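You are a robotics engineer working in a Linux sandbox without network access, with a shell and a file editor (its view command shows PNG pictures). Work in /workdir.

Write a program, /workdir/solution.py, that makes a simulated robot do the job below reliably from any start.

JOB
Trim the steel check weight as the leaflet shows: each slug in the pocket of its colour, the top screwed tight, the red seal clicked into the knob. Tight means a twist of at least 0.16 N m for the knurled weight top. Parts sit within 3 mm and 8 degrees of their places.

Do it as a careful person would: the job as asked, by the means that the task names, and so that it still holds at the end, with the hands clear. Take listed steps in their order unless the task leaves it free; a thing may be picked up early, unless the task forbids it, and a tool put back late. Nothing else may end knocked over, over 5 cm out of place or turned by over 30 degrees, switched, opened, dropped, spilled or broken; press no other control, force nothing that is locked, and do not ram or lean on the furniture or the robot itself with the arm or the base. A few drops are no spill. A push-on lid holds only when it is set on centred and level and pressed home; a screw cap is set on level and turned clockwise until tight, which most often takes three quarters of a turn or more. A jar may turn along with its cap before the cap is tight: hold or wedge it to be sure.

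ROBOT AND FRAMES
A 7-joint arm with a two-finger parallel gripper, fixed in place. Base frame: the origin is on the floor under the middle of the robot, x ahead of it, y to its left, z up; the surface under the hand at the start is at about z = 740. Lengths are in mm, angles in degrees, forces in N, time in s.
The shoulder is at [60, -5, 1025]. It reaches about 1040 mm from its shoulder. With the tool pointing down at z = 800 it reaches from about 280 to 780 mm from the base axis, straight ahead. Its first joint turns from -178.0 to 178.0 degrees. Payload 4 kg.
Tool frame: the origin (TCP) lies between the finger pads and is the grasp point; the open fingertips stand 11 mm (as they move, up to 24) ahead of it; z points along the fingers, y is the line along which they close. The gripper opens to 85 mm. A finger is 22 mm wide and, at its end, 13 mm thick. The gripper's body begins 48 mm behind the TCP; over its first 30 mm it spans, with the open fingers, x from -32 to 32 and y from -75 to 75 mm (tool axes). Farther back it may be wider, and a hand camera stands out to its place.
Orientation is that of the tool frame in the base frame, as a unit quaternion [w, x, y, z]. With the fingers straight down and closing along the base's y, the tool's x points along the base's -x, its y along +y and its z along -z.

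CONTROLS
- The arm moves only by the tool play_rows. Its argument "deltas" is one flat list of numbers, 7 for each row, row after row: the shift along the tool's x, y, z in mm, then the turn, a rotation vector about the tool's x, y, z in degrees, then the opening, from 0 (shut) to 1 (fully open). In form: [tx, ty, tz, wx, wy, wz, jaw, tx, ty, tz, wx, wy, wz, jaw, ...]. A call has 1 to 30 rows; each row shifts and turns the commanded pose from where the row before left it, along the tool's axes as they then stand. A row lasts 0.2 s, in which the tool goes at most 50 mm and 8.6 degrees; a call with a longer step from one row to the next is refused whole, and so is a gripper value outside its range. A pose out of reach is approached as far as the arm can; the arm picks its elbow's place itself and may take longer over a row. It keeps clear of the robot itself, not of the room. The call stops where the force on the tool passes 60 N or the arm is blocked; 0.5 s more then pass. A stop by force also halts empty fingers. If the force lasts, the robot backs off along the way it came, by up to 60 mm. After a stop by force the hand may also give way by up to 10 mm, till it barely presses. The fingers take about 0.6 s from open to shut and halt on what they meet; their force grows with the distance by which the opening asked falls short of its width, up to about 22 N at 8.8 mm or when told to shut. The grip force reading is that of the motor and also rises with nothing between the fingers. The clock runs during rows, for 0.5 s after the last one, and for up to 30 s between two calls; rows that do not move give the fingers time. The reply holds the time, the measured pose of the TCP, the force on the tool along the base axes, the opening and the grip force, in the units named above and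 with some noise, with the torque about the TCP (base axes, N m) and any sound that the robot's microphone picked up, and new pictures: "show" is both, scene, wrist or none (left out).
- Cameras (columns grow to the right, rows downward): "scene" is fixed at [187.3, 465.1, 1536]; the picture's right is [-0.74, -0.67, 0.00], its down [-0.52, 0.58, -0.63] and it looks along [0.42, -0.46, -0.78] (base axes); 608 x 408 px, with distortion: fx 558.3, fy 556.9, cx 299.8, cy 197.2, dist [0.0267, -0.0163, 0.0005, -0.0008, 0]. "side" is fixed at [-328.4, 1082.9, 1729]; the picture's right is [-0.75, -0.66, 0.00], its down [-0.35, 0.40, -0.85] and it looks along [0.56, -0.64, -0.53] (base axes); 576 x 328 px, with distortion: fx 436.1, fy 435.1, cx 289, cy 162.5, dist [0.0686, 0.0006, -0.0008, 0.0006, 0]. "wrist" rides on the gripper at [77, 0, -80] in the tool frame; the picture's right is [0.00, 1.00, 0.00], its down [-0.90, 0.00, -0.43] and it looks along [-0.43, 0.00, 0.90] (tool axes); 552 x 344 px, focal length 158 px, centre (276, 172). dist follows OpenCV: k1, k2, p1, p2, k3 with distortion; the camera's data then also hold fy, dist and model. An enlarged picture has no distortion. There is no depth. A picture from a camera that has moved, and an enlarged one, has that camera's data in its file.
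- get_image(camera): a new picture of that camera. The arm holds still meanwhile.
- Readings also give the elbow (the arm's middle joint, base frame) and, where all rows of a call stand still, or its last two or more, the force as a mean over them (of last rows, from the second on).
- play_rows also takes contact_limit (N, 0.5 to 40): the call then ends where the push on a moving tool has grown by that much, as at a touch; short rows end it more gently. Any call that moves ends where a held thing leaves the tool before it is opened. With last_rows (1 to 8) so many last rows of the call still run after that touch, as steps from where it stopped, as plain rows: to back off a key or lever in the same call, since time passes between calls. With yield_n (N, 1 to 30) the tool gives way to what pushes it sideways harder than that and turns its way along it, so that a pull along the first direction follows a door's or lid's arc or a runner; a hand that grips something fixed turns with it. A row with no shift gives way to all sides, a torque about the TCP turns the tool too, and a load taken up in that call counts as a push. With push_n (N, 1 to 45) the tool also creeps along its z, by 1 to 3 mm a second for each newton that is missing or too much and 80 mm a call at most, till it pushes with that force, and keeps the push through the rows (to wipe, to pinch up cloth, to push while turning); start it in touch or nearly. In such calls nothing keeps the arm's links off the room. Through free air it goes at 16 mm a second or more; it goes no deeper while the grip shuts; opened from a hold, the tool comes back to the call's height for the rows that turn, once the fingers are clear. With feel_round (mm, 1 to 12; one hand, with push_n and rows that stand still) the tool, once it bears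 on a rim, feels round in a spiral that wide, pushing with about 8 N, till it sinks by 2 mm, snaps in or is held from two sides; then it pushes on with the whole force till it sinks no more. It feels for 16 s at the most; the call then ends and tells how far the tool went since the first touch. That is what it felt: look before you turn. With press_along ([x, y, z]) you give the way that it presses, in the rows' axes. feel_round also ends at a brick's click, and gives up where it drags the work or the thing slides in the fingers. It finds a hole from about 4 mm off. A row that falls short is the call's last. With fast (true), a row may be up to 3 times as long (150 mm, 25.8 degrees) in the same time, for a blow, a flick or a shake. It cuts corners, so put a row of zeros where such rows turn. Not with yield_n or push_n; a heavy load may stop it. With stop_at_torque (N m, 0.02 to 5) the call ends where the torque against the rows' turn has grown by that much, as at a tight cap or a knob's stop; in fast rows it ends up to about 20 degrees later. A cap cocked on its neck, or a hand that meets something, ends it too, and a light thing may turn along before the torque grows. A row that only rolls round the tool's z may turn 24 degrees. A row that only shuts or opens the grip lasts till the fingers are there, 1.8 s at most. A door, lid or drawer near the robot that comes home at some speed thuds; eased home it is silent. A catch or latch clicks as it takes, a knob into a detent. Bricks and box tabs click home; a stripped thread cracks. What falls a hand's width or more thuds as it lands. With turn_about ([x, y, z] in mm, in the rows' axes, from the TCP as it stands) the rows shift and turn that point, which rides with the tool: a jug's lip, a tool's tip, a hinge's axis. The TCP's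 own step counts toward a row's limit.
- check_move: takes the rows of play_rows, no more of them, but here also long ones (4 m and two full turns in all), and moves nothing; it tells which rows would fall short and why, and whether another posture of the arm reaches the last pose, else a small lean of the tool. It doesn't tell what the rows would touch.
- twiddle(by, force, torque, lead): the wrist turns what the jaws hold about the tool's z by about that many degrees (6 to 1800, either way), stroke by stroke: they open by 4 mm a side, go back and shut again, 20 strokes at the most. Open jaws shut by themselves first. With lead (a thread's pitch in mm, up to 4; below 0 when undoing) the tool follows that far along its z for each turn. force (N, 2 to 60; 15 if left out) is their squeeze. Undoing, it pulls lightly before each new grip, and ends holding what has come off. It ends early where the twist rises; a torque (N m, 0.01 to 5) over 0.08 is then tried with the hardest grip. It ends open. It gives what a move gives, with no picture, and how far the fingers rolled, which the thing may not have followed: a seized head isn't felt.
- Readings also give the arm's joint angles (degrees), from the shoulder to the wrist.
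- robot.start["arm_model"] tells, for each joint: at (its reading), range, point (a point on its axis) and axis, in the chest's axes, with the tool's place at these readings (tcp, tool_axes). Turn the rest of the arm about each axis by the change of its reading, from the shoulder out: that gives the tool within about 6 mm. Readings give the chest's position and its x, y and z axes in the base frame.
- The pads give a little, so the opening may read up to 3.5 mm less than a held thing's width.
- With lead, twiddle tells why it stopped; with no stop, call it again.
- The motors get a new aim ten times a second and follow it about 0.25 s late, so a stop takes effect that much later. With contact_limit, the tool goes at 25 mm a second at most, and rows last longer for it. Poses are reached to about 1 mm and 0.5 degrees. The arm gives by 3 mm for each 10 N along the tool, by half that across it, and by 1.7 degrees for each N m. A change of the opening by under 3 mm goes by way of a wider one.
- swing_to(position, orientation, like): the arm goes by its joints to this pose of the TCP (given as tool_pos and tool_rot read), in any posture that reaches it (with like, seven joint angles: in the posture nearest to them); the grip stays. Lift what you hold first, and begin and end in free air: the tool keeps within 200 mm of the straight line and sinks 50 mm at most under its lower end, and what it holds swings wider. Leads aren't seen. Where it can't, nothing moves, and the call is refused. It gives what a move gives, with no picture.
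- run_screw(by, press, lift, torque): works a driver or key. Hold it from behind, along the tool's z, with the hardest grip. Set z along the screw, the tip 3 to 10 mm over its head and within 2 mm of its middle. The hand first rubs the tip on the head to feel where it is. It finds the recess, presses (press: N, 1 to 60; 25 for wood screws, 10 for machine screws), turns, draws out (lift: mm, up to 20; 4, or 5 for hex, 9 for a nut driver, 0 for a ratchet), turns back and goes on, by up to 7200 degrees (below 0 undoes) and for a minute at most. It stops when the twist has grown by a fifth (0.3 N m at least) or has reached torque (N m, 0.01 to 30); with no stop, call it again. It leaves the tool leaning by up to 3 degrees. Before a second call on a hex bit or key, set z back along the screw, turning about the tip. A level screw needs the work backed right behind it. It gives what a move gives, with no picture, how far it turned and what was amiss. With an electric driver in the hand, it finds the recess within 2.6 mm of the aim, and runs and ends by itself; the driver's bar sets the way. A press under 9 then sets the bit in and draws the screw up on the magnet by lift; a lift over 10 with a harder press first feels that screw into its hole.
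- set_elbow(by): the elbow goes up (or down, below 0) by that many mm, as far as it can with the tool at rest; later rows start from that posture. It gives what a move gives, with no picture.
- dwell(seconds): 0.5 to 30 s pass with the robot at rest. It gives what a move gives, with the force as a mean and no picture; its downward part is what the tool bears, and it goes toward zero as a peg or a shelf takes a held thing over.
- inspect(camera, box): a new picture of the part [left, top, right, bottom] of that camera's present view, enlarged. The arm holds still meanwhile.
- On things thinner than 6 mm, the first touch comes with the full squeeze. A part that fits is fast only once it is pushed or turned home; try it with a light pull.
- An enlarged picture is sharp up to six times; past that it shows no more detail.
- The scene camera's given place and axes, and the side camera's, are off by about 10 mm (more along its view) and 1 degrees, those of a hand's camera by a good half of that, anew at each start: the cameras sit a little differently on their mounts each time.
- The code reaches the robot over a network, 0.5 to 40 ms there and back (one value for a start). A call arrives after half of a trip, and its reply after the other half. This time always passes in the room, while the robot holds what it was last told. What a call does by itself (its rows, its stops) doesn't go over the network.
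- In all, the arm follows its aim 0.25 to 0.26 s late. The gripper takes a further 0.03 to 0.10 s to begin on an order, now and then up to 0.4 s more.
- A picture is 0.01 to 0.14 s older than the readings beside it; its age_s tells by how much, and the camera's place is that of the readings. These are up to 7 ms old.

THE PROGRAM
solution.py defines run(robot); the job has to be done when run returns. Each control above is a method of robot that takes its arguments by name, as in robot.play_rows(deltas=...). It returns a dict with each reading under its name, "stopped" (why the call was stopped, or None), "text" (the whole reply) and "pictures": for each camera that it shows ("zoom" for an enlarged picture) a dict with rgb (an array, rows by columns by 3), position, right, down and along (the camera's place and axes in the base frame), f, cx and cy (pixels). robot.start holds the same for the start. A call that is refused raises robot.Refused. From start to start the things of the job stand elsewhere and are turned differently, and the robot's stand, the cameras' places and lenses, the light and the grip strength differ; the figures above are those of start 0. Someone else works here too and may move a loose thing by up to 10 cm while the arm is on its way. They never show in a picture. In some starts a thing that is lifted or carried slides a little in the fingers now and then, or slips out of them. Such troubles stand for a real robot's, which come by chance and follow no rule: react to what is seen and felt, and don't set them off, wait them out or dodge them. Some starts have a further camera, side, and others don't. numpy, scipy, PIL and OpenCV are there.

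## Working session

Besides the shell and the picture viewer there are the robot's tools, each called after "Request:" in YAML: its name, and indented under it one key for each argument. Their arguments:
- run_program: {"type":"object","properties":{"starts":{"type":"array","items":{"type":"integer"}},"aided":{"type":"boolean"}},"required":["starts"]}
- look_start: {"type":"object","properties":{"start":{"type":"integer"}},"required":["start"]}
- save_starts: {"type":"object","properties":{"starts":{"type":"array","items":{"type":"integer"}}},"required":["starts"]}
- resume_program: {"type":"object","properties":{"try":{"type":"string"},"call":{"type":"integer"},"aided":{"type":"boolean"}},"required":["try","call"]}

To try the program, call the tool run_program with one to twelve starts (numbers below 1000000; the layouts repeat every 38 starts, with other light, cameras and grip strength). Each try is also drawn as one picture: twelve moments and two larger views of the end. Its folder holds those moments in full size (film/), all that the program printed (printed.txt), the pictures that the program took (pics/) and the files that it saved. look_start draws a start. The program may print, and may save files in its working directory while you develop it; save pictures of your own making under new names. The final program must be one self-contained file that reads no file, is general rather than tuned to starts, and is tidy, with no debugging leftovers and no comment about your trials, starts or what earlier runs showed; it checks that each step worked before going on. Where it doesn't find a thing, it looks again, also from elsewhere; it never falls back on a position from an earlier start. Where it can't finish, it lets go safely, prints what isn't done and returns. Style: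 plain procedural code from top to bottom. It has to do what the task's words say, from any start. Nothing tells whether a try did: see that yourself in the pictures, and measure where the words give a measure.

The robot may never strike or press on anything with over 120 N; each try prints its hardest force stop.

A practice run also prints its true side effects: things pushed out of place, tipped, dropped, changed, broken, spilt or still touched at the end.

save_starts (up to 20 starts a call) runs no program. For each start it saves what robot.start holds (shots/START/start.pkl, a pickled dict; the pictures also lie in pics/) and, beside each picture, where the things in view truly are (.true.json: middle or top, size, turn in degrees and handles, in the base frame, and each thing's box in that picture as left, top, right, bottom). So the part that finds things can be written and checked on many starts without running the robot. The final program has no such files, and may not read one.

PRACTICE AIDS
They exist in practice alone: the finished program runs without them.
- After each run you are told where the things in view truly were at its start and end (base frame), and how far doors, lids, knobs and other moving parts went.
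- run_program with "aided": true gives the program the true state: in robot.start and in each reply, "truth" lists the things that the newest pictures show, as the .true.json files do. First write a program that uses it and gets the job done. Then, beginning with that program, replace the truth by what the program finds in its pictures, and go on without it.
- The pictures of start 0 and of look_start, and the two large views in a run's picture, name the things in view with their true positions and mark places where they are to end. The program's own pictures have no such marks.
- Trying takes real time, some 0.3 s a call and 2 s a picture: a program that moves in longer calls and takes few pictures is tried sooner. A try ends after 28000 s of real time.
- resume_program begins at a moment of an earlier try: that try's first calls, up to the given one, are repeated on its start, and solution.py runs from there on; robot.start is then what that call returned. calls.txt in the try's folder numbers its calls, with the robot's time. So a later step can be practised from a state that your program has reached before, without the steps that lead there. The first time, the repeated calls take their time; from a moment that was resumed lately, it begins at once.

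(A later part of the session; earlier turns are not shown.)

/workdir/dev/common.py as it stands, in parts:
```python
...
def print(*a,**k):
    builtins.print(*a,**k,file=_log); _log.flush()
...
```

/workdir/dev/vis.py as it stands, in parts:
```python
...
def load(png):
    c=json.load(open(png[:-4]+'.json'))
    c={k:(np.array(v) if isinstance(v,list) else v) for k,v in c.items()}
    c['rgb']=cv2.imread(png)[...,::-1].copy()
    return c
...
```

View /workdir/runs/042_start1015/film.png

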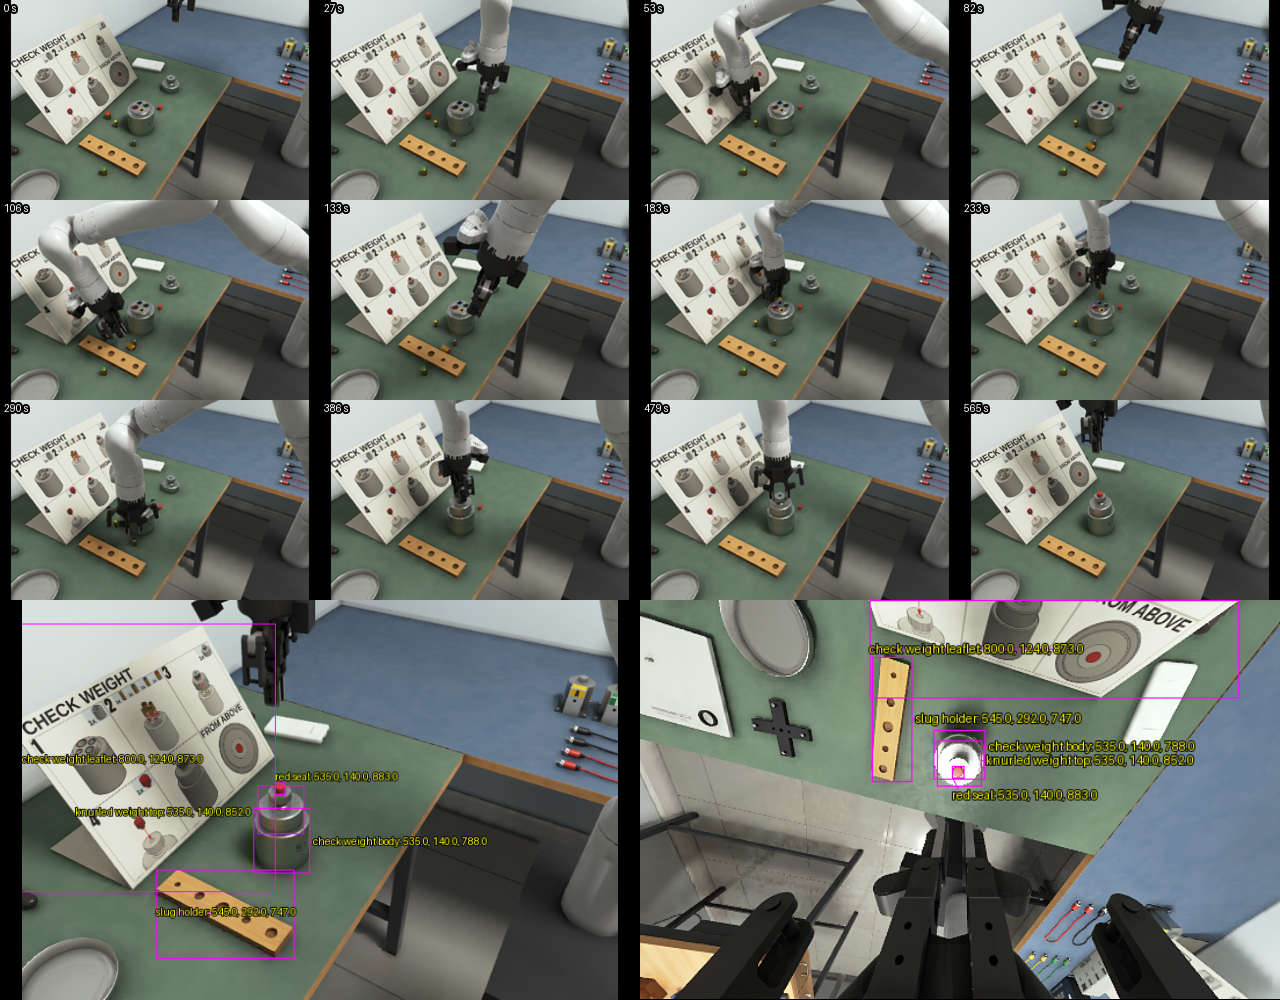

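View /workdir/runs/042_start1022/film.png

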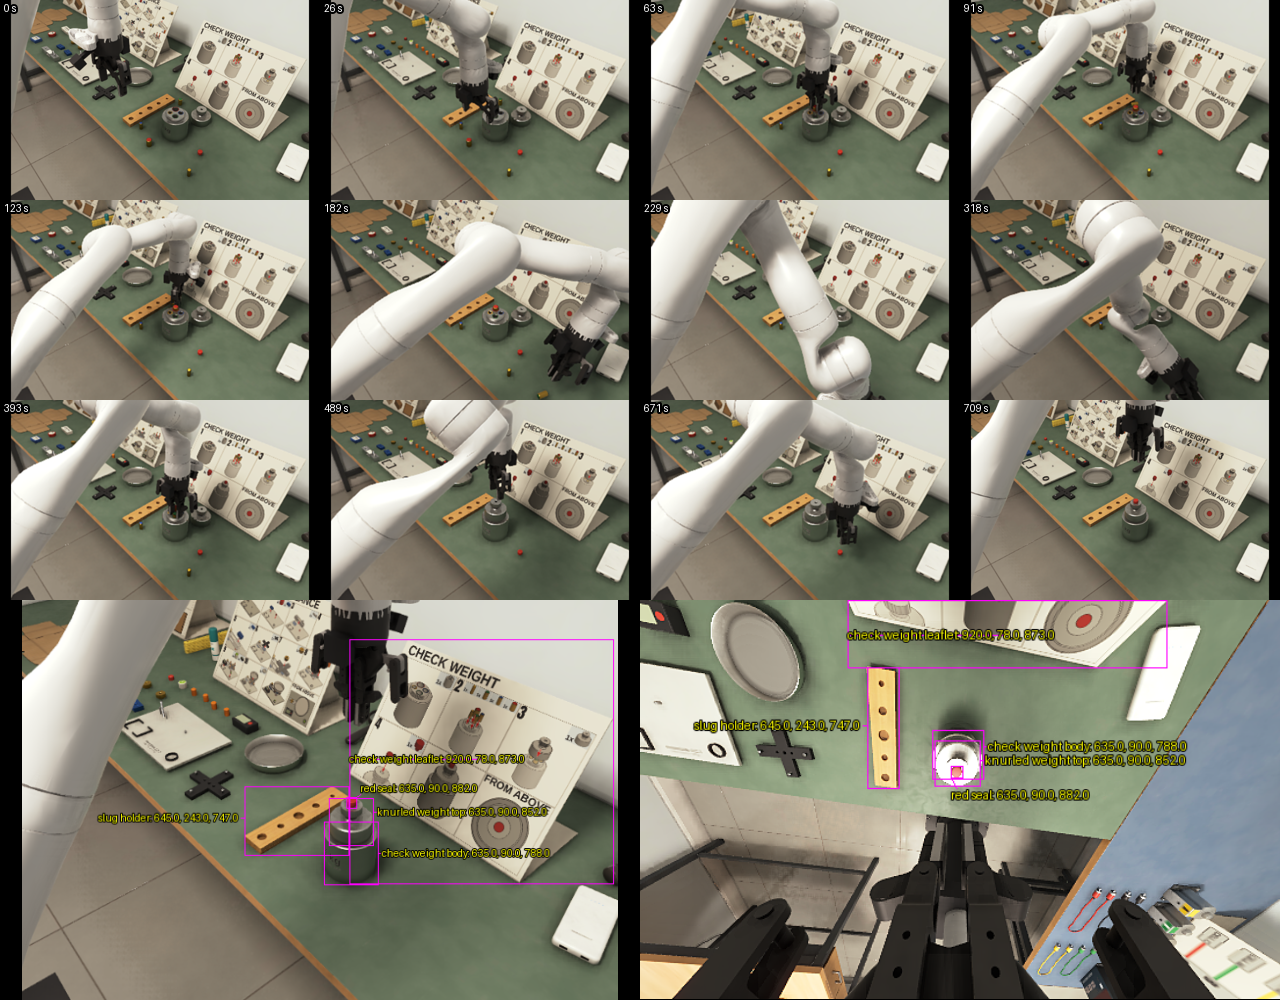

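```bash
cd /workdir && cat src/g_job.py
```

```text
# ---------------------------------------------------------------- picking up and setting down

def righting_lean(axis):
    """The lean at which a part stands upright that has this axis in the tool's axes; 180 if there is none."""
    return 180.0 if abs(axis[1]) > 0.5 else np.degrees(np.arctan2(axis[0], -axis[2]))


def mouth_of(name):
    """The middle of the opening that a part goes into, or onto."""
    if name in SLUG_RADIUS:
        return bench["pockets"][name]
    return bench["parts"]["body"]["foot"] + UP * (BODY_HEIGHT if name == "top" else KNOB_HEIGHT)


def least_lean(name):
    """How far the hand has to lean to bring a part over its seat."""
    point = mouth_of(name) + UP * (length_of(name) + 45)
    return next((lean for lean in range(0, 30, 5) if joints_for(hand_pose(point, outward(point), lean))), 30)


def purchase(pose, points, width):
    """How far inside the edges of the finger pads the best covered of these points lies."""
    local = (points - pose[:3]) @ frame(pose)
    return np.minimum(11 - abs(local[:, 0]), tip_reach(width) - local[:, 2]).max()


def grips(part):
    """Ways to take hold of a part, as (effort, pose, width, opening)."""
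    name, axis, tilt = part["name"], part["axis"], tilt_of(part)
    start, end, radius = SHAPES[name][0 if name == "top" and tilt else -1]
    depth, wanted = GRIP_DEPTH[name] / 2, least_lean(name)
    if tilt % 180:
        ways = product(heading_of(axis) + np.arange(0, 360, 90 if tilt == 90 else 180), (0, -15, 15, -30, 30),
                       range(-40, 61, 10))
        along = end - 7
    else:
        ways = product(range(0, 360, 15), (0,), (-40, -30, -20, -10, 0, 5, 10, 15, 20, 30, 40, 50, 60))
        along = start + depth if tilt else end - depth
    core = part["foot"] + np.arange(start + 3, end - 2.5, 1.0)[:, None] * axis
    disc = middle_of(part) + (SHAPES[name][0][2] - 3) * CIRCLE @ basis(part)
    for heading, skew, lean in ways:
        square = frame([0, 0, 0, heading, lean])
        endwise = abs(square[:, 1] @ axis) > 0.5
        if endwise and skew:
            continue
        width = length_of(name) if endwise else 2 * radius
        hold = middle_of(part) if endwise else part["foot"] + along * axis
        righting = righting_lean(square.T @ axis)
        regrips = (not -42 < righting < 62) + (not -132 < righting < 152)  # by way of lying, of being moved
        effort = (0.25 * min(abs(righting - wanted), 60) + 12 * regrips + 6 * (wanted > 0 and righting < wanted - 1)
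                  + 0.3 * abs(skew) + (name == "top") * max(-10 - lean, 0))  # steel shows badly from low down
        centred = backed(hand_pose(hold, heading + skew, lean), tip_reach(width) - depth)
        effort += abs(centred[3] - outward(centred)) / 50
        for aside in (0, -4, 4, -8, 8):
            pose = shifted(centred, aside * frame(centred)[:, 0])
            pose[2] += max(part["floor"] + FLOOR_GAP - lowest(pose, hand_boxes(width)[:1])[0], 0)
            margin = purchase(pose, disc if endwise else core, width)
            for spare in (JAW_PLAY, 5) if margin > 1.5 else ():
                yield (effort + 0.7 * abs(aside) + 2 * (JAW_PLAY - spare) + 6 * max(3.5 - margin, 0), pose,
                       width, min(width + spare + 0.35 * abs(skew), FULL_OPENING))


def choose_grip(part, limit=np.inf, inertia=0.0):
    """The easiest grip that is within reach, has room and costs under a limit, as (cost, pose, width, opening).

    Inertia is the added cost of a grip that the hand does not stand ready for.
    """
    points, own = obstacles(without=part["name"]), surface(part)
    points = points[np.linalg.norm(points - part["foot"], axis=1) < 450]
    either_way = part["name"] in SLUG_RADIUS and tilt_of(part) == 90
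    options = [(effort + inertia * min(abs(backed(pose, STANDOFF) - arm["pose"]).max() / 8, 1), pose, *sizes)
               for effort, pose, *sizes in (*grips(part), *(grips(end_for_end(part)) if either_way else ()))]
    best = None
    for effort, pose, width, opening in sorted(options, key=lambda option: option[0]):
        if effort > limit:
            break
        poses = [pose, backed(pose, 15), backed(pose, STANDOFF), shifted(pose, 15 * UP), shifted(pose, 35 * UP)]
        boxes = hand_boxes(opening)
        if lowest(pose, boxes[1:]).min() < bench["table"] + 10 or any(joints_for(other) is None for other in poses):
            continue
        if any(gap(pose, boxes, cloud) < 1.5 for cloud in (own, points)):
            continue
        room = min(gap(other, boxes, points) for other in poses)
        cost = (effort + max(12 - room, 0) ** 2 / 5 + litter_cost(poses[:2], boxes)
                + 30 * (not in_sight(part, poses[2])) + 40 * (times_tried(pose) + times_tried(poses[2])))
        if room >= 1.5 and cost < limit:
            limit, best = cost, (cost, pose, width, opening)
    return best


def stand_ready(name):
    """Bring the open fingers before a part and see that it stays put; return it and the grip's pose and width."""
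    looks = 0
    for _ in range(16):
        part = bench["parts"].get(name) or search(name)
        viewpoint = new_viewpoint(part)
        if viewpoint is not None:
            travel(viewpoint)
            examine(part)
            looks = 0
            continue
        grip = choose_grip(part, inertia=4.0 * looks)
        if grip is None:
            bench["mistaken"].append(bench["parts"].pop(name))
            raise Trouble(f"the fingers have no room or reach for the {label(name)}")
        _, pose, width, opening = grip
        ready = backed(pose, STANDOFF)
        if looks >= 2 and abs(ready - arm["pose"]).max() < 3 and opening <= arm["opening"]:
            return part, pose, width
        arm["opening"] = opening
        if looks and abs(ready - arm["pose"]).max() > 25:  # so as not to go to and fro between two grips
            bench["tried poses"].append(arm["pose"].copy())
        if abs(ready - arm["pose"]).max() > 5:
            travel(ready)
        else:
            settle(ready, 1.0)
        looks = looks + 1 if examine(part) else 0
    raise Trouble(f"the {label(name)} did not show steadily at one place")


def pick_up(name):
    """Grip a part, check its width and lift it."""
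    part, pose, width = stand_ready(name)
    opening = arm["opening"]
    settle(backed(pose, GRIP_DEPTH[name] + 12), 0.8)
    stopped_short = feel_to(pose, 4) and np.linalg.norm(arm["at"] - pose[:3]) > 3
    overlap = surface(part)[:, 2].max() - lowest(arm["pose"], hand_boxes(opening)[:1])[0]
    blocked = stopped_short and overlap < 3
    if not blocked:
        set_jaws(0)
    del bench["parts"][name]
    bench["handled"].append(name)
    bench["sightings"] = [other for other in bench["sightings"] if apart(other, part) > 25]
    bench["tried poses"].append(pose)
    told_by_size = name in SLUG_RADIUS and tilt_of(part) and not stopped_short
    if blocked or abs(arm["width"] - width) > (1.3 if told_by_size else 3):
        report = "the fingers met something" if blocked else f"the fingers shut to {arm['width']:.0f} mm"
        let_go(max(opening, arm["width"] + 4 * (not blocked)))
        raise Trouble(f"{report} at the {label(name)}")
    if name in SLUG_RADIUS and part["axis"] @ arm["axes"][:, 2] > 0:
        part = end_for_end(part)
    foot, axis = arm["axes"].T @ (part["foot"] - arm["at"]), arm["axes"].T @ part["axis"]
    axis = unit(axis * ([0, 1, 0] if abs(axis[1]) > 0.7 else [1, 0, 1]))
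    foot[1] = -axis[1] * length_of(name) / 2
    arm["held"] = {"name": name, "foot": foot, "axis": axis, "width": arm["width"], "source": (pose, part)}
    arm["heard"] = ""
    move(shifted(arm["pose"], 35 * UP))
    bench.update({"mistaken": [], "vain searches": 0})


def in_hand():
    """The held part in the base frame."""
    held = arm["held"]
    return {"name": held["name"], "foot": arm["at"] + arm["axes"] @ held["foot"], "axis": arm["axes"] @ held["axis"]}


def holding_at(foot, heading, lean):
    """The hand pose that puts the held part's foot at a point."""
    pose = hand_pose(foot, heading, lean)
    return shifted(pose, -frame(pose) @ arm["held"]["foot"])


def let_go(opening):
    """Open the fingers this far and draw them back."""
    arm["held"] = None
    set_jaws(opening)
    move(within_reach(backed(arm["pose"], STANDOFF)), step=12)


def free_spots():
    """Places on the table with room all round, the handiest first."""
    cells = bench["cells"]
    room = 4 * cv2.distanceTransform(bench["bare"].astype(np.uint8), cv2.DIST_L2, 5)
    for name, part in bench["parts"].items():
        room = np.minimum(room, np.linalg.norm((cells - middle_of(part))[..., :2], axis=-1) - SHAPES[name][0][2] - 10)
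    merit = (np.minimum(room, 75) - 0.15 * abs(np.linalg.norm(cells[..., :2], axis=-1) - 610)
             - 0.08 * np.linalg.norm(cells - arm["at"], axis=-1))
    merit[room < SHAPES[arm["held"]["name"]][0][2] + 20] = -np.inf
    spots = []
    while len(spots) < 10 and np.isfinite(merit.max()):
        spots.append(cells[np.unravel_index(merit.argmax(), merit.shape)])
        merit[np.linalg.norm(cells - spots[-1], axis=-1) < 55] = -np.inf
    return spots


def set_down():
    """Put the held part on a free spot, so that the next grip is as easy as can be; else put it back."""
    held, points = arm["held"], obstacles()
    name, righting = held["name"], righting_lean(held["axis"])
    boxes = hand_boxes(held["width"] + JAW_PLAY)
    leans = [0.0] if righting == 180 else []
    for tilt in (0, 90, -90, 180) if righting != 180 else ():
        lean = wrap(righting - tilt)
        if abs(lean - np.clip(lean, -40, 60)) < (20 if tilt % 180 else 5):  # it settles by the rest
            leans.append(np.clip(lean, -40, 60))
    options = []
    for (rank, spot), lean in product(enumerate(free_spots()), leans):
        fitting = []
        for turn in range(-150, 151, 30):
            axis = frame(hand_pose(spot, outward(spot) + turn, lean)) @ held["axis"]
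            part = resting(name, spot, bench["table"], 90 - 90 * round(axis[2]), heading_of(axis))
            pose = holding_at(part["foot"], outward(spot) + turn, lean)
            fall = max(bench["table"] - lowest(pose, boxes[:1])[0], 0)  # where the fingers touch first
            pose[2] += fall
            poses = [pose, shifted(pose, 40 * UP), backed(pose, STANDOFF)]
            if lowest(pose, boxes[1:]).min() > bench["table"] + 8 and all(
                    joints_for(other) is not None and gap(other, boxes, points) > 10 for other in poses):
                fitting.append((litter_cost(poses[:1], boxes) + abs(turn) / 60 + rank + fall, pose, part))
        options += fitting if fitting and tilt_of(fitting[0][2]) == 90 else sorted(fitting, key=lambda o: o[0])[:1]
    best = None
    for cost, pose, part in sorted(options, key=lambda option: option[0]):
        limit = best[0] - cost if best else np.inf
        grip = choose_grip(part, limit) if limit > 0.1 * tilt_of(part) else None
        if grip:
            best = cost + grip[0], pose, part
    pose, part = best[1:] if best else held["source"]
    travel(shifted(pose, 40 * UP))
    feel_to(shifted(pose, -8 * UP), 4)
    bench["parts"][name] = part
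    let_go(held["width"] + JAW_PLAY)


# ---------------------------------------------------------------- fitting the parts

def choose_approach():
    """The heading and lean with which the held part goes deepest into its seat, and that depth, or None."""
    held, points = arm["held"], obstacles()
    name, lean, mouth = held["name"], righting_lean(held["axis"]), mouth_of(held["name"])
    if not -33 < lean < (52 if name == "top" else 33):
        return None
    boxes = hand_boxes(held["width"] + 6)
    options = []
    for turn in range(-150, 151, 10):
        pose = holding_at(mouth, outward(mouth) + turn, lean)
        way = [staging(pose), shifted(pose, 20 * UP), pose]
        if any(joints_for(other) is None or gap(other, boxes, points) < 4 for other in way):
            continue
        depth = 0.0
        while depth < SEAT_DEPTH[name] and gap(shifted(pose, -(depth + 0.5) * UP), boxes, points) > 1.0:
            depth += 0.5
        if depth >= (SEAT_DEPTH[name] if name == "top" else 3.5):
            options.append((min(depth, 10) - abs(turn) / 40, pose[3], lean, depth))
    return max(options)[1:] if options else None


def staging(pose):
    """From the pose at a seat's mouth, the one to look from: for a small part, where its seat shows too."""
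    return shifted(pose, 28 * UP - (0 if arm["held"]["name"] == "top" else 70) * level(pose[3]))


def check_hold():
    """See whether the held part has slid or tipped in the fingers, and correct its pose there."""
    held, part = arm["held"], in_hand()
    name, hinge = held["name"], arm["axes"][:, 1]
    head = part["foot"] + part["axis"] * length_of(name)
    if name == "top":
        picture = close_up(head, 24)
        hole = find_knob_hole(picture, head, 9)
        if hole is None:
            raise Trouble("the top does not hang straight in the fingers")
        ray = hole - picture["eye"]
        seen = dict(part, foot=part["foot"] + UP * ray[2] * ((head - hole)[:2] @ ray[:2]) / (ray[:2] @ ray[:2]))
    else:
        picture = with_clues(close_up(middle_of(part), 30), part)
        pivot = head - part["axis"] * GRIP_DEPTH[name] / 2

        def slid(values):
            turn = turned(hinge * 2 * values[1:].sum())
            return dict(part, foot=pivot + turn @ (part["foot"] - pivot) - UP * values[0], axis=turn @ part["axis"])

        seen = best_fit(picture, slid, [1.5] if name == "seal" else [1.5, 1.5], 0.05)
        evidence, area = agreement(picture, seen)
        if evidence < 0.35 * area:
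            raise Trouble(f"the {label(name)} does not show in the fingers as it was gripped")
        if evidence < agreement(picture, part)[0] + 0.04 * area:
            return
    held.update(foot=arm["axes"].T @ (seen["foot"] - arm["at"]), axis=arm["axes"].T @ seen["axis"])


def see_mouth(name):
    """Measure where the seat of a part is now."""
    mouth = mouth_of(name)
    if name == "top":
        return mouth
    picture = close_up(mouth, 26)
    seen = find_knob_hole(picture, mouth, 6) if name == "seal" else fit_ring(picture, name, mouth)
    if seen is None:
        raise Trouble(f"the seat of the {label(name)} does not show where it was")
    return seen


def insert():
    """Set the held part into its seat and let it go; return False if the grip does not allow that."""
    name = arm["held"]["name"]
    enough = 4.0 if name == "top" else 3.0
    for _ in range(4):
        approach = choose_approach()
        if approach is None:
            return False
        pose = holding_at(mouth_of(name), *approach[:2])
        if name == "top":  # it is heavy, and it rolls far if it falls from high up
            carry_low(pose)
        travel(staging(pose))
        check_hold()
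        mouth, approach = see_mouth(name), choose_approach()
        if approach is None:
            return False
        heading, lean, depth = approach
        pose = holding_at(mouth, heading, lean)
        if abs(heading - arm["pose"][3]) > 1:
            travel(staging(pose))
        move(shifted(pose, 20 * UP))
        settle(shifted(pose, 5 * UP), 0.6)
        feel_to(shifted(pose, -(depth + (3 if name == "top" else 0)) * UP), 10)
        if mouth[2] - in_hand()["foot"][2] < enough:
            play([arm["pose"]] * 2, push_n=8, feel_round=4, press_along=[float(value) for value in -arm["aim"][2]])
        if mouth[2] - in_hand()["foot"][2] > enough:
            let_go(arm["held"]["width"] + (12 if name == "top" else 6))
            return True
        move(shifted(pose, 20 * UP), step=10)
        move(staging(pose))
    raise Trouble(f"the {label(name)} would not go into its seat")


def press(point, force):
    """Press down near a point with the shut fingertips; return the height of what they met."""
    poses = [backed(hand_pose(point, outward(point), lean), tip_reach(0)) for lean in (0, 3, 6, 10)]
    pose = next((pose for pose in poses if joints_for(shifted(pose, 12 * UP)) is not None), poses[-1])
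    arm["opening"] = 0.0
    travel(within_reach(shifted(pose, 30 * UP)))
    settle(shifted(pose, 10 * UP), 1.0)
    feel_to(shifted(pose, -(6 + 0.4 * force) * UP), force)
    height = arm["at"][2] - (pose[2] - point[2])
    move(within_reach(shifted(pose, 35 * UP)), step=12)
    return height


def seated(name, proud=0.0):
    """A part in its seat, this much higher than when it is home."""
    return upright(name, mouth_of(name) + (proud - (TOP_HOME_DEPTH if name == "top" else SEAT_DEPTH[name])) * UP)


def proud_by(name, turn=0):
    """Look at the seat of a part; return how much higher than home it stands there, or None if it is not there."""
    home = seated(name)
    head = home["foot"] + length_of(name) * UP
    heading = outward(head) + turn
    travel(within_reach(hand_pose(head - 15 * level(heading) + 65 * UP, heading, 0)))
    picture = with_clues(close_up(head, 32))
    if name == "top":
        hole = find_knob_hole(picture, head, 12)
        slugs = [outlines(dict(seated(slug), hidden=SEAT_DEPTH[slug])) for slug in SLUG_RADIUS]
        paint = np.max([tints(picture["rgb"])[slug] for slug in SLUG_RADIUS], 0)
        if hole is None or np.mean(paint[shown(picture, slugs) > 0.5] > 0.25) > 0.2:
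            return None
        ray = hole - picture["eye"]
        proud = ray[2] * ((head - hole)[:2] @ ray[:2]) / (ray[:2] @ ray[:2])
        return proud if abs(np.cross(unit(ray * [1, 1, 0]), head - hole)[2]) < 4 and proud < 11 else None
    evidence, area, proud = max((*agreement(picture, dict(seated(name, proud), hidden=SEAT_DEPTH[name] - proud)), proud)
                                for proud in np.arange(-2, SEAT_DEPTH[name] + 0.1, 0.5))
    return proud if evidence > 0.5 * area else None


def seat_slug(name, proud):
    """Make sure that a slug is down at the bottom of its pocket."""
    for _ in range(3):
        if proud is not None and proud > 2:
            press(seated(name, proud)["foot"] + length_of(name) * UP, 6)
            proud = proud_by(name)
    if proud is None or proud > 2:
        raise Trouble(f"the {label(name)} does not go down in its pocket")


def tighten():
    """Turn on in small steps till the twist rises sharply; return the highest clockwise twist measured."""
    twists = [0.0]
    while len(twists) <= 48 and twists[-1] < FIRM_TWIST:
        play([arm["pose"] - [0, 0, 0, 1.0 if twists[-1] < 0.1 else 0.5, 0]])
        twists.append(np.mean([note(arm["robot"].dwell(seconds=0.5))["moment"][2] for _ in range(3)]))
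    return max(twists)


def screw_top(proud):
    """Turn the top clockwise by its knob, stroke by stroke, till the measured twist shows it tight."""
    width, turns = 2 * SHAPES["top"][-1][2], 0.0
    for stroke in range(8):
        knob = mouth_of("seal") + max(min(proud, 5) - turns * THREAD_PITCH, 0) * UP
        pose = hand_pose(knob + (tip_reach(width) - GRIP_DEPTH["top"]) * UP, outward(knob) + 150, 0)
        arm["opening"] = width + 14
        if stroke == 0:
            travel(within_reach(shifted(pose, 40 * UP)))
            settle(within_reach(shifted(pose, 17 * UP)), 1.0)
            if feel_to(pose, 4):
                raise Trouble("the fingers met something beside the knob")
        else:
            move(pose, turn=20)
        settle(pose, 0.5)
        set_jaws(0)
        if abs(arm["width"] - width) > 3:
            raise Trouble(f"the fingers shut to {arm['width']:.0f} mm at the knob")
        end = np.array([*arm["pose"][:3], pose[3] - 285, 0])
        stopped = play(between(arm["pose"], end, 25, 10), push_n=4, stop_at_torque=SAFE_TWIST)
        turns += (pose[3] - arm["pose"][3]) / 360
        twist = tighten() if stopped else 0.0
        if twist > SAFE_TWIST:
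            let_go(width + 14)
            return twist, turns
        set_jaws(width + 14)
    raise Trouble("the top turns on without getting tight")


def seat_top(proud):
    """Screw the top on and check by touch that it has gone all the way down."""
    twist, turns = screw_top(proud)
    knob = mouth_of("seal")
    height = press(knob, 4)
    if abs(height - knob[2]) > 2.5:
        raise Trouble(f"after {turns:.1f} turns the top is tight {height - knob[2]:.1f} mm off its place")
    print(f"The top was screwed on by {turns:.1f} turns, to {twist:.2f} N m.")


def seat_seal():
    """Press the seal into the knob till it clicks."""
    head = seated("seal")["foot"] + length_of("seal") * UP
    for force in (18, 26, 36):
        press(head, force)
        if "snap" in arm["heard"] or "click" in arm["heard"]:
            return
    raise Trouble("no click of the seal was heard")


def bring(name):
    """Set a part into its seat, putting it down for a new grip where that is needed."""
    for _ in range(6):
        pick_up(name)
        if insert():
            return
        set_down()
    raise Trouble(f"no suitable grip on the {label(name)} was found")


def make_safe():
    """Put down what the hand holds, open it and draw it back."""
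    if arm["held"]:
        try:
            set_down()
        except Trouble as trouble:
            print("While putting it down:", trouble)
    if arm["held"]:
        drop = lowest(arm["pose"], hand_boxes(arm["width"], arm["held"])).min() - bench["table"]
        feel_to(shifted(arm["pose"], -(drop + 5) * UP), 4)
        let_go(arm["width"] + JAW_PLAY)
    if arm["opening"] == 0:
        set_jaws(arm["width"] + JAW_PLAY)
    raise_elbow()


def fit(name):
    """Bring a part to its seat and fasten it there; after a mishap, look first whether it is there already."""
    bench["tried poses"] = []
    for attempt in range(20):
        try:
            proud = None
            if attempt:
                make_safe()
                free_arm()
                proud = proud_by(name, turn=(-40, 0, 40)[attempt % 3])
            if proud is None:
                bring(name)
                proud = proud_by(name)
            if proud is None:
                raise Trouble(f"the {label(name)} does not show in its seat")
            bench["parts"][name] = seated(name, proud)
            if name == "top":
                seat_top(proud)
            elif name == "seal":
                seat_seal()
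            else:
                seat_slug(name, proud)
            bench["parts"][name] = seated(name)
            bench["fitted"].append(name)
            return
        except Trouble as trouble:
            print(f"Trying the {label(name)} again:", trouble)
    raise Trouble(f"the {label(name)} could not be fitted")


def run(robot):
    """Measure the body, then fit the slugs, the top and the seal in turn."""
    arm.clear()
    bench.clear()
    arm.update(robot=robot, opening=FULL_OPENING, held=None, heard="")
    bench.update({"parts": {}, "fitted": ["body"], "handled": [], "leaflets": [], "sightings": [],
                  "mistaken": [], "tried poses": [], "vain searches": 0})
    note(robot.start)
    learn_arm(robot.start)
    learn_camera(robot.start)
    take_stock()
    try:
        find_body()
        for name in LOOSE:
            fit(name)
        print("Done: the slugs are in their pockets, the top is tight and the seal has clicked in.")
    except Trouble as trouble:
        print("Stopped:", trouble)
        print("Not done:", ", ".join(label(name) for name in LOOSE if name not in bench["fitted"]))
    try:
        make_safe()
        raise_hand()
    except Trouble as trouble:
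        print("The hand could not be raised:", trouble)
```

```bash
cd /workdir && cat src/a_head.py src/b_arm.py; cat mk.sh; cat dev/trace.py
```

```text
"""Trim the steel check weight: slugs into their pockets, top screwed tight, seal clicked in.

Lengths are in mm, angles in degrees. A hand pose is [x, y, z, heading, lean]: the heading is
that of the camera's side of the hand, and a positive lean tips the fingers towards it.
A part is a dict with its name, the middle of its foot and its axis from foot to head.
"""
from functools import lru_cache
from itertools import product, takewhile

import cv2
import numpy as np
from scipy.optimize import least_squares, minimize
from scipy.spatial.transform import Rotation

UP = np.array([0.0, 0.0, 1.0])
CIRCLE = np.array([[np.cos(angle), np.sin(angle), 0.0] for angle in np.arange(24) * np.pi / 12])

# Every part is a stack of cylinders along its axis: (from, to, radius).
SLUG_RADIUS = {"red": 9.5, "green": 8.0, "blue": 6.5, "yellow": 5.5}
SHAPES = {name: [(0, 28, radius)] for name, radius in SLUG_RADIUS.items()}
SHAPES["top"] = [(0, 30, 36), (30, 42, 11), (42, 56, 18)]
SHAPES["seal"] = [(0, 7, 4), (7, 17, 8)]
SHAPES["body"] = [(0, 82, 45), (82, 96, 30)]
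RESTING_TILTS = {**dict.fromkeys(SLUG_RADIUS, (0, 90)), "top": (0, 90, 125, 180), "seal": (0, 56, 90, 180)}
LOOSE = [*SLUG_RADIUS, "top", "seal"]  # in the leaflet's order
GRIP_DEPTH = {**dict.fromkeys(SLUG_RADIUS, 9.0), "top": 13.0, "seal": 8.0}
SEAT_DEPTH = {**dict.fromkeys(SLUG_RADIUS, 16.0), "top": 7.0, "seal": 7.0}

TABLE_GUESS = 740.0
BODY_HEIGHT = 96.0
KNOB_HEIGHT = 140.0  # above the table, with the top screwed home
POCKET_CIRCLE = 17.68
RING_OFFSET = 1.75  # from a slug's radius to that of the coloured ring round its pocket
KNOB_HOLE_EDGES = (4.95, 0.0), (4.25, 0.7)  # radius and depth of the two edges of its chamfer
THREAD_PITCH = 1.5
TOP_HOME_DEPTH = 12.0  # SEAT_DEPTH is where it rests on the thread
SAFE_TWIST = 0.21  # N m: the 0.16 that counts as tight, and a margin for the sensor's noise
FIRM_TWIST = 0.31  # N m: no need to turn any harder
RACK_HEIGHT = 15.0
LEAFLET_WIDTH, LEAFLET_HEIGHT, LEAFLET_DEPTH = 420.0, 270.0, 260.0
WORK_RADIUS = 430.0  # round the body

EASY_REACH = 540.0  # from the base axis, where the hand can take almost any heading and lean
FULL_OPENING = 85.0
JAW_PLAY = 9.0  # how much wider than a part the fingers open
STANDOFF = 45.0  # how far short of a grip the hand stands to look
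FLOOR_GAP = 1.7  # between the fingertips and what a part rests on

arm = {}  # the robot, its latest readings, the commanded pose and what the hand holds
bench = {}  # what is known of the table and the things on it


class Trouble(Exception):
    """A step did not work out; the message says what was seen or felt."""


def label(name):
    return name + " slug" if name in SLUG_RADIUS else name


def unit(vector):
    return vector / np.linalg.norm(vector)


def level(heading):
    """Horizontal unit vector(s) with this heading."""
    angle = np.radians(heading)
    return np.stack([np.cos(angle), np.sin(angle), 0 * angle], -1)


def heading_of(vector):
    return np.degrees(np.arctan2(vector[1], vector[0]))


def wrap(angle):
    return (angle + 180.0) % 360.0 - 180.0


def turned(rotation_vector):
    return Rotation.from_rotvec(rotation_vector, degrees=True).as_matrix()


# ---------------------------------------------------------------- moving the arm

def frame(pose):
    """The tool's axes, as columns, at a hand pose."""
    ahead = level(pose[3])
    lean = np.radians(pose[4])
    x = ahead * np.cos(lean) + UP * np.sin(lean)
    z = ahead * np.sin(lean) - UP * np.cos(lean)
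    return np.column_stack([x, [ahead[1], -ahead[0], 0.0], z])


def shifted(pose, shift):
    return np.concatenate([pose[:3] + shift, pose[3:]])


def backed(pose, distance):
    """The pose this far back along the fingers."""
    return shifted(pose, -distance * frame(pose)[:, 2])


def outward(point):
    """The heading from the shoulder to a point."""
    return heading_of(np.subtract(point[:3], arm["shoulder"]))


def hand_pose(point, heading, lean):
    """A pose whose heading is counted so that the wrist does not wind up."""
    return np.array([*point, outward(point) + wrap(heading - outward(point)), lean])


def lookout(heading, radius):
    """A pose high above the table, this far from the base axis."""
    return hand_pose(radius * level(heading) + (TABLE_GUESS + 340) * UP, heading, 15)


def tip_reach(opening):
    """How far the fingertips stand ahead of the TCP at this opening."""
    return np.interp(opening, [0, 20, 35, 50, 65, 85], [24.0, 24.0, 23.0, 21.0, 18.0, 11.0])


def learn_arm(start):
    """Take the shoulder's place and the lengths of the links from the arm's model."""
    model = start["arm_model"]
    points = np.array(model["point"])
    arm["shoulder"] = np.array(start["chest position"]) + [points[0][0], points[0][1], points[1][2]]
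    ends = [points[1], points[3], points[5], np.array(model["tcp"])]
    arm["links"] = np.linalg.norm(np.diff(ends, axis=0), axis=1)


def joints_for(pose):
    """Joint angles with the elbow up, or None where the pose is not within easy reach."""
    upper, fore, hand = arm["links"]
    axes = frame(pose)
    reach = pose[:3] - hand * axes[:, 2] - arm["shoulder"]
    span = np.linalg.norm(reach)
    if not 290 < span < upper + fore - 5 or np.hypot(*reach[:2]) < 200:
        return None
    bearing = heading_of(reach)
    elbow = np.arccos((span ** 2 - upper ** 2 - fore ** 2) / (2 * upper * fore))
    shoulder = np.arccos(reach[2] / span) - np.arctan2(fore * np.sin(elbow), upper + fore * np.cos(elbow))
    if shoulder < 0.03:  # with the upper arm past the vertical, the first joint may wind up
        return None
    forearm = level(bearing) * np.sin(shoulder + elbow) + UP * np.cos(shoulder + elbow)
    side = level(bearing + 90)
    hinge = np.cross(forearm, axes[:, 2])
    bend = np.degrees(np.arccos(forearm @ axes[:, 2]))
    twist = -np.degrees(np.arctan2(np.cross(side, hinge) @ forearm, side @ hinge))
    roll = np.degrees(np.arctan2(np.cross(hinge, axes[:, 1]) @ axes[:, 2], -hinge @ axes[:, 1]))
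    if not 12 < bend < 112 or abs(twist) > 100 or abs(roll) > 160 or abs(bearing) > 168:
        return None
    return [bearing, np.degrees(shoulder), 0.0, np.degrees(elbow), twist, bend, roll]


def note(reply):
    """Keep the readings of a reply."""
    w, x, y, z = reply["tool_rot"]
    arm.update(reply=reply, at=np.array(reply["tool_pos"], float), width=reply["grip_width"],
               axes=Rotation.from_quat([x, y, z, w]).as_matrix(), heard=arm["heard"] + (reply.get("heard") or ""))
    return reply


def take_stock():
    """Go on from where the tool really is."""
    x, y, z = arm["axes"].T
    arm.update(pose=hand_pose(arm["at"], heading_of(y) + 90, np.degrees(np.arctan2(x[2], -z[2]))), aim=arm["axes"])


def between(start, end, step, turn):
    """Evenly spaced poses after start up to end."""
    change = end - start
    count = max(np.linalg.norm(change[:3]) / step, np.linalg.norm(change[3:]) / turn, 1)
    return np.linspace(start, end, int(np.ceil(count)) + 1)[1:]


def play(poses, **options):
    """Take the hand through these poses; return why it stopped, or None."""
    for first in range(0, len(poses), 30):
        deltas = []
        for pose in poses[first:first + 30]:
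            axes = frame(pose)
            deltas += [*arm["aim"].T @ (pose[:3] - arm["pose"][:3]),
                       *Rotation.from_matrix(arm["aim"].T @ axes).as_rotvec(degrees=True),
                       arm["opening"] / FULL_OPENING]
            arm.update(pose=np.array(pose, float), aim=axes)
        try:
            reply = note(arm["robot"].play_rows(deltas=[float(value) for value in deltas], **options))
        except arm["robot"].Refused as refusal:
            take_stock()
            raise Trouble(f"a move was refused: {refusal}") from refusal
        short = "push_n" not in options and np.linalg.norm(arm["at"] - arm["pose"][:3]) > 12
        if reply["stopped"] or short or "push_n" in options:
            take_stock()
        if arm["held"] and "left the tool" in (reply["stopped"] or ""):
            note(arm["robot"].dwell(seconds=1.0))
        if arm["held"] and arm["width"] < arm["held"]["width"] - 4:
            name, arm["held"] = arm["held"]["name"], None
            raise Trouble(f"the {label(name)} has left the fingers")
        if reply["stopped"] or short:
            return reply["stopped"] or "the arm fell short"
    return None


def move(pose, step=25.0, turn=8.0, **options):
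    """A straight move and a moment of rest; return why it stopped, or None."""
    stopped = play([*between(arm["pose"], pose, step, turn), pose], **options)
    # Part of the miss at the end of one move is still there at the end of the next.
    arm["pose"][:3] += 0.5 * (arm["at"] - arm["pose"][:3])
    return stopped


def settle(pose, tolerance):
    """Move to a pose in free air and correct till the readings show the hand there."""
    for _ in range(6):
        stopped = move(pose)
        if stopped:
            raise Trouble(stopped)
        miss = arm["at"] - pose[:3]
        if np.hypot(*miss[:2]) < tolerance and abs(miss[2]) < 2 * tolerance:
            return


def feel_to(pose, force):
    """Move slowly towards a pose; return whether something stopped the hand."""
    return move(pose, step=3.0, contact_limit=force) is not None


def set_jaws(opening):
    arm["opening"] = float(np.clip(opening, 0, FULL_OPENING))
    play([arm["pose"]] * 4)


def raise_elbow():
    """Bring the elbow back up if it has wandered sideways, where the arm reaches less."""
    if abs(arm["reply"]["joint angles"][2]) > 20:
        try:
            note(arm["robot"].set_elbow(by=200))
        except arm["robot"].Refused as refusal:
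            print("The elbow stays where it is:", refusal)


def swing(pose):
    """Go to a pose by the joints, into the posture with the elbow up unless the robot's mast is in its way."""
    x, y, z, w = Rotation.from_matrix(frame(pose)).as_quat().tolist()
    for posture in ({"like": np.array(joints_for(pose)).tolist()}, {}):
        try:
            reply = note(arm["robot"].swing_to(position=pose[:3].tolist(), orientation=[w, x, y, z], **posture))
            break
        except arm["robot"].Refused:
            continue
    else:
        raise Trouble("the arm found no way to its viewpoint")
    arm.update(pose=np.array(pose, float), aim=frame(pose))
    if reply["stopped"]:
        take_stock()
        raise Trouble("the arm was stopped on its way: " + reply["stopped"])
    note(arm["robot"].dwell(seconds=0.5))


#!/bin/sh
cd /workdir; cat src/[a-z]_*.py "$@" > solution.py; python3 -c "import ast;ast.parse(open('solution.py').read())"; wc -l solution.py


# ======== dev tracing
import builtins, time as _time, pickle, traceback
_log=open('log.txt','w')
np.set_printoptions(precision=1,suppress=True,linewidth=200)
def log(*a):
    builtins.print('[%5.1f c%d]'%(arm['reply']['clock'] if 'reply' in arm else 0,_S['calls']),*a,file=_log); _log.flush()
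def print(*a):
    log('>>',*a); builtins.print(*a)
FULL={n:n+' tipped slug' for n in SLUG_RADIUS}; FULL.update(top='knurled weight top',seal='red seal',body='check weight body')
_S=dict(calls=0,truth={},data=[])
class Spy:
    def __init__(s,r): s.r=r; s.start=r.start; s.Refused=r.Refused
    def __getattr__(s,k):
        f=getattr(s.r,k)
        def g(**a):
            _S['calls']+=1
            rep=f(**a)
            if rep.get('truth') and k=='inspect': _S['truth']={t['name']:t for t in rep['truth']}; _S.setdefault('all',{}).update(_S['truth'])
            if rep.get('stopped') or rep.get('heard'): log('   stop:',(rep.get('stopped') or '')[11:50],rep.get('heard'),rep['tool_pos'],rep['wrist_force'],rep['moment'])
            if k=='play_rows' and not rep.get('stopped') and 'push_n' not in a and np.linalg.norm(np.array(rep['tool_pos'])-arm['pose'][:3])>12: log('   SHORT',rep['text'][:400].replace('\n',' '),rep['joint angles'],'wanted',arm['pose'])
            if k=='set_elbow': log('   joints',k,rep['joint angles'],arm['pose'])
            if k=='dwell': _S.setdefault('tw',[]).append(rep['moment'][2])
            if a.get('feel_round'): log('   feel_round:',rep['tool_pos'])
            return rep
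        return g
def vs(p):
    t=_S['truth'].get(FULL[p['name']])
    s='%s mid %s ax %s q %.2f n%d'%(p['name'],middle_of(p),np.round(p['axis'],2).tolist(),p.get('likeness',0),len(p.get('eyes',())))
    return s+(' err %s tilt %s'%(middle_of(p)-t['centre'],t['tilt']) if t else '')
def _wrap(name,after):
    f=globals()[name]
    def g(*a,**k):
        t=_time.process_time(); r=f(*a,**k); after(a,r,_time.process_time()-t); return r
    globals()[name]=g
def _keep(kind,pic,**k):
    _S['data'].append(dict(kind=kind,pic={k:(cv2.imencode('.jpg',v,[1,97,cv2.IMWRITE_JPEG_SAMPLING_FACTOR,cv2.IMWRITE_JPEG_SAMPLING_FACTOR_444])[1] if k=='rgb' else v) for k,v in pic.items() if k in('rgb','eye','axes','f','cx','cy')},truth=_S['truth'],
        arm={k:v for k,v in arm.items() if k not in('robot','reply')},bench=pickle.loads(pickle.dumps({k:v for k,v in bench.items() if k not in('cells','bare','littered')})),calls=_S['calls'],**k))
_wrap('calibrate',lambda a,r,t:log('calib',np.round(arm['mount'],2).tolist(),np.mean(list(r.values()),0),np.round(arm['balance'],2).tolist()))
_wrap('find_leaflets',lambda a,r,t:log('leaflets',[c.mean(0) for c in r],'green %.3f'%bench['green']))
_wrap('with_clues',lambda a,r,t:_keep('clues',a[0],expected=a[1] if len(a)>1 else None,maps={k:np.packbits(bench[k]) for k in ('bare','littered') if k in bench}))
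_wrap('recognise',lambda a,r,t:[log('  see',vs(p)) for p in r.values()]+[log('  cpu %.1f'%t) if t>3 else 0])
_wrap('pick_up',lambda a,r,t:log('picked',a[0],arm['pose'],'held',arm['held']['foot'],'w',arm['width'],'cpu %.1f'%t))
_wrap('choose_approach',lambda a,r,t:log('  approach',None if r is None else np.array(r)))
_wrap('check_hold',lambda a,r,t:log('  hold',arm['held']['foot'],'%.1f'%righting_lean(arm['held']['axis']),vs(in_hand())))
_wrap('see_mouth',lambda a,r,t:log('  mouth',np.round(r-mouth_of(a[0]),2).tolist()))
_wrap('feel_to',lambda a,r,t:log('  feel',r,arm['at']-a[0][:3],*(['foot',in_hand()['foot']-mouth_of(arm['held']['name'])] if arm['held'] else [])))
_wrap('set_down',lambda a,r,t:log('set down',arm['pose'],'cpu %.1f'%t))
_wrap('proud_by',lambda a,r,t:log('  proud',a[0],r))
_wrap('press',lambda a,r,t:log('  press',a[1],'%.1f'%(r-a[0][2]),arm['heard']))
_wrap('tighten',lambda a,r,t:log('  twist %.3f'%r,np.round(np.reshape(_S['tw'][-(len(_S['tw'])//3*3):],(-1,3)).mean(1)*100).astype(int).tolist()[-22:]))
_wrap('route',lambda a,r,t:log('  NO ROUTE',arm['pose'],a[0]) if r is None else None)
_ms=make_safe
def make_safe():
    _ms()
    pickle.dump(({k:v for k,v in arm.items() if k not in('robot','reply')},dict(bench)),open('state_%d.pkl'%_S['calls'],'wb'))
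_run=run
def run(robot):
    try: _run(Spy(robot))
    except Exception: log(traceback.format_exc()); builtins.print('CRASH')
    log('end'); pickle.dump((_S['data'],dict(bench)),open('log.pkl','wb'))
```

```bash
cd /workdir && ls runs/042_start1015/pics | tr '\n' ' ' | head -c 2500; echo; awk '$2>270 && $2<400' runs/042_start1015/calls.txt | tr '\n' ';' | head -c 3000
```

```text
000_scene.json 000_scene.png 000_side.json 000_side.png 000_wrist.json 000_wrist.png 004_zoom.json 004_zoom.png 005_zoom.json 005_zoom.png 006_zoom.json 006_zoom.png 007_zoom.json 007_zoom.png 008_zoom.json 008_zoom.png 009_zoom.json 009_zoom.png 013_zoom.json 013_zoom.png 016_zoom.json 016_zoom.png 020_zoom.json 020_zoom.png 023_zoom.json 023_zoom.png 027_zoom.json 027_zoom.png 031_zoom.json 031_zoom.png 034_zoom.json 034_zoom.png 038_zoom.json 038_zoom.png 041_zoom.json 041_zoom.png 042_zoom.json 042_zoom.png 043_zoom.json 043_zoom.png 044_zoom.json 044_zoom.png 045_zoom.json 045_zoom.png 046_zoom.json 046_zoom.png 050_zoom.json 050_zoom.png 052_zoom.json 052_zoom.png 065_zoom.json 065_zoom.png 068_zoom.json 068_zoom.png 069_zoom.json 069_zoom.png 070_zoom.json 070_zoom.png 071_zoom.json 071_zoom.png 072_zoom.json 072_zoom.png 073_zoom.json 073_zoom.png 077_zoom.json 077_zoom.png 078_zoom.json 078_zoom.png 079_zoom.json 079_zoom.png 080_zoom.json 080_zoom.png 081_zoom.json 081_zoom.png 082_zoom.json 082_zoom.png 086_zoom.json 086_zoom.png 087_zoom.json 087_zoom.png 088_zoom.json 088_zoom.png 089_zoom.json 089_zoom.png 090_zoom.json 090_zoom.png 091_zoom.json 091_zoom.png 095_zoom.json 095_zoom.png 096_zoom.json 096_zoom.png 097_zoom.json 097_zoom.png 098_zoom.json 098_zoom.png 099_zoom.json 099_zoom.png 100_zoom.json 100_zoom.png 104_zoom.json 104_zoom.png 105_zoom.json 105_zoom.png 106_zoom.json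 106_zoom.png 107_zoom.json 107_zoom.png 108_zoom.json 108_zoom.png 109_zoom.json 109_zoom.png 113_zoom.json 113_zoom.png 114_zoom.json 114_zoom.png 115_zoom.json 115_zoom.png 116_zoom.json 116_zoom.png 117_zoom.json 117_zoom.png 118_zoom.json 118_zoom.png 122_zoom.json 122_zoom.png 123_zoom.json 123_zoom.png 124_zoom.json 124_zoom.png 125_zoom.json 125_zoom.png 126_zoom.json 126_zoom.png 127_zoom.json 127_zoom.png 131_zoom.json 131_zoom.png 135_zoom.json 135_zoom.png 137_zoom.json 137_zoom.png 147_zoom.json 147_zoom.png 150_zoom.json 150_zoom.png 151_zoom.json 151_zoom.png 152_zoom.json 152_zoom.png 153_zoom.json 153_zoom.png 154_zoom.json 154_zoom.png 155_zoom.json 155_zoom.png 159_zoom.json 159_zoom.png 160_zoom.json 160_zoom.png 161_zoom.json 161_zoom.png 162_zoom.json 162_zoom.png 163_zoom.json 163_zoom.png 164_zoom.json 164_zoom.png 167_zoom.json 167_zoom.png 171_zoom.json 171_zoom.png 173_zoom.json 173_zoom.png 188_zoom.json 188_zoom.png 192_zoom.json 192_zoom.png 195_zoom.json 195_zoom.png 199_zoom.json 199_zoom.png 201_zoom.json 201_zoom.png 215_zoom.jso
215 271.9 s play_rows;216 272.8 s play_rows;217 272.8 s inspect;218 272.9 s inspect;219 274.9 s play_rows;220 275.8 s play_rows;221 278.1 s play_rows;222 279.6 s play_rows;223 281.1 s play_rows;224 282.0 s play_rows;225 282.9 s play_rows;226 282.9 s inspect;227 285.7 s play_rows;228 287.6 s play_rows;229 287.6 s inspect;230 288.8 s play_rows;231 289.7 s play_rows;232 289.7 s inspect;233 290.9 s play_rows;234 293.2 s play_rows;235 294.7 s play_rows;236 295.8 s play_rows;237 299.7 s play_rows;238 300.6 s play_rows;239 300.6 s inspect;240 300.6 s inspect;241 302.2 s play_rows;242 303.1 s play_rows;243 304.6 s play_rows;244 306.2 s play_rows;245 307.7 s play_rows;246 308.8 s play_rows;247 309.7 s play_rows;248 309.7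 s inspect;249 311.5 s play_rows;250 313.4 s play_rows;251 313.4 s inspect;252 314.6 s play_rows;253 314.6 s inspect;254 315.8 s play_rows;255 316.7 s play_rows;256 319.0 s play_rows;257 320.5 s play_rows;258 321.6 s play_rows;259 325.5 s play_rows;260 326.6 s play_rows;261 326.6 s inspect;262 326.7 s inspect;263 328.3 s play_rows;264 329.2 s play_rows;265 330.1 s play_rows;266 331.6 s play_rows;267 333.1 s play_rows;268 334.6 s play_rows;269 335.6 s play_rows;270 336.5 s play_rows;271 336.5 s inspect;272 339.2 s play_rows;273 340.1 s play_rows;274 340.1 s inspect;275 341.2 s play_rows;276 341.2 s inspect;277 342.4 s play_rows;278 343.3 s play_rows;279 345.8 s play_rows;280 347.3 s play_rows;281 348.4 s play_rows;282 351.1 s play_rows;283 354.1 s play_rows;284 355.6 s play_rows;285 355.6 s inspect;286 356.7 s play_rows;287 357.6 s play_rows;288 358.6 s play_rows;289 359.5 s play_rows;290 361.2 s play_rows;291 363.9 s play_rows;292 365.5 s play_rows;293 366.4 s play_rows;294 367.3 s play_rows;295 367.3 s inspect;296 371.9 s play_rows;297 372.9 s play_rows;298 373.8 s play_rows;299 375.7 s play_rows;300 376.6 s play_rows;301 378.1 s play_rows;302 386.2 s play_rows;303 388.1 s play_rows;304 392.8 s play_rows;305 393.7 s play_rows;306 394.6 s play_rows;307 395.6 s play_rows;308 396.5 s play_rows;309 397.4 s play_rows;310 398.3 s play_rows;311 399.8 s play_rows;
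```

```bash
cd /workdir && cat > dev/sheet2.py <<'E'
import sys,glob,os
from PIL import Image,ImageDraw
d,lo,hi,out=sys.argv[1],int(sys.argv[2]),int(sys.argv[3]),sys.argv[4]
small=len(sys.argv)>5
import json
fs=[f for f in sorted(glob.glob(d+'/pics/*_zoom.png')) if lo<=int(os.path.basename(f).split('_')[0])<=hi]
if small:
    fs=[f for f in fs if json.load(open(f[:-3]+'json')).get('f',json.load(open(f[:-3]+'json')).get('fx',0))>float(sys.argv[5])]
W=213;n=6
im=Image.new('RGB',(W*n,W*((len(fs)+n-1)//n)))
for i,f in enumerate(fs):
    p=Image.open(f).convert('RGB');p.thumbnail((W,W));ImageDraw.Draw(p).text((2,2),os.path.basename(f)[:4],fill=(255,255,0));im.paste(p,(i%n*W,i//n*W))
im.save(out);print(len(fs))
E
python3 dev/sheet2.py runs/042_start1015 215 335 /tmp/s1015.png; cat runs/042_start1022/pics/050_zoom.json 2>/dev/null | head -c 600; awk '$2>100 && $2<390' runs/042_start1022/calls.txt | grep -v inspect | awk '{printf "%s@%s%s ", $1,$2,($4=="play_rows"?"":":"$4)}'
```

```text
24
{"position": [605.1, 125.2, 908.5], "right": [0.2634, -0.9647, 0.0022], "down": [-0.8728, -0.2373, 0.4263], "along": [-0.4107, -0.1143, -0.9046], "f": 630.7, "cx": 292.0, "cy": 164.0, "age_s": 0.122}89@109.4 90@110.8 92@114.7 93@115.6 95@118.6 96@119.5 97@121.6 98@123.3 99@124.4 100@132.9 101@134.4:dwell 102@135.7 103@137.8 104@138.7 106@140.7 107@141.6 114@146.4 115@147.8 117@151.4 118@152.7 120@157.2 121@159.2 123@160.5 125@161.8 126@162.8 127@164.8 128@166.4 129@167.3 130@168.8:dwell 131@170.2 132@171.3:set_elbow 133@174.5 134@175.4 136@177.3 137@178.2 144@182.4 145@183.8 147@187.4 148@188.7 150@192.7 151@194.8 153@196.1 155@197.4 156@198.3 157@200.6 158@202.3 159@203.4 160@204.9 161@207.9 162@208.8 164@210.7 165@211.7 172@216.2 173@217.5 175@221.1 176@222.4 178@225.6 179@227.5 181@228.8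 183@230.2 184@232.3 185@233.8 186@234.9 187@240.8 188@242.3:dwell 189@243.6 190@244.7:set_elbow 191@248.1 192@249.0 194@250.9 195@251.8 202@257.0 203@258.3 205@261.9 206@263.2 208@266.7 209@269.5 211@270.7 213@272.0 214@272.9 215@275.0 216@276.5 217@277.6 218@280.2 219@281.7:dwell 220@283.0 221@285.4:set_elbow 222@288.1 223@289.0 225@290.9 226@291.9 233@296.7 234@298.0 236@301.7 237@303.1 239@310.0 240@310.7 241@312.6 243@313.9 245@315.2 246@316.1 247@318.4 248@319.9 249@321.1 250@328.1 251@329.2 252@331.5 253@333.0 254@335.7:set_elbow 255@339.7 256@340.6 258@342.5 259@343.4 266@347.9 267@348.8 269@350.0 271@351.1 272@353.4 273@355.0 274@356.1 275@357.6 276@359.1:set_elbow 277@362.2 278@363.1 280@365.1 281@366.0 288@370.5 289@371.4 291@372.6 292@373.5 294@374.7 295@375.6 296@377.9 297@379.4 298@380.5 299@385.2 300@386.1 303@388.2 304@389.1 
```

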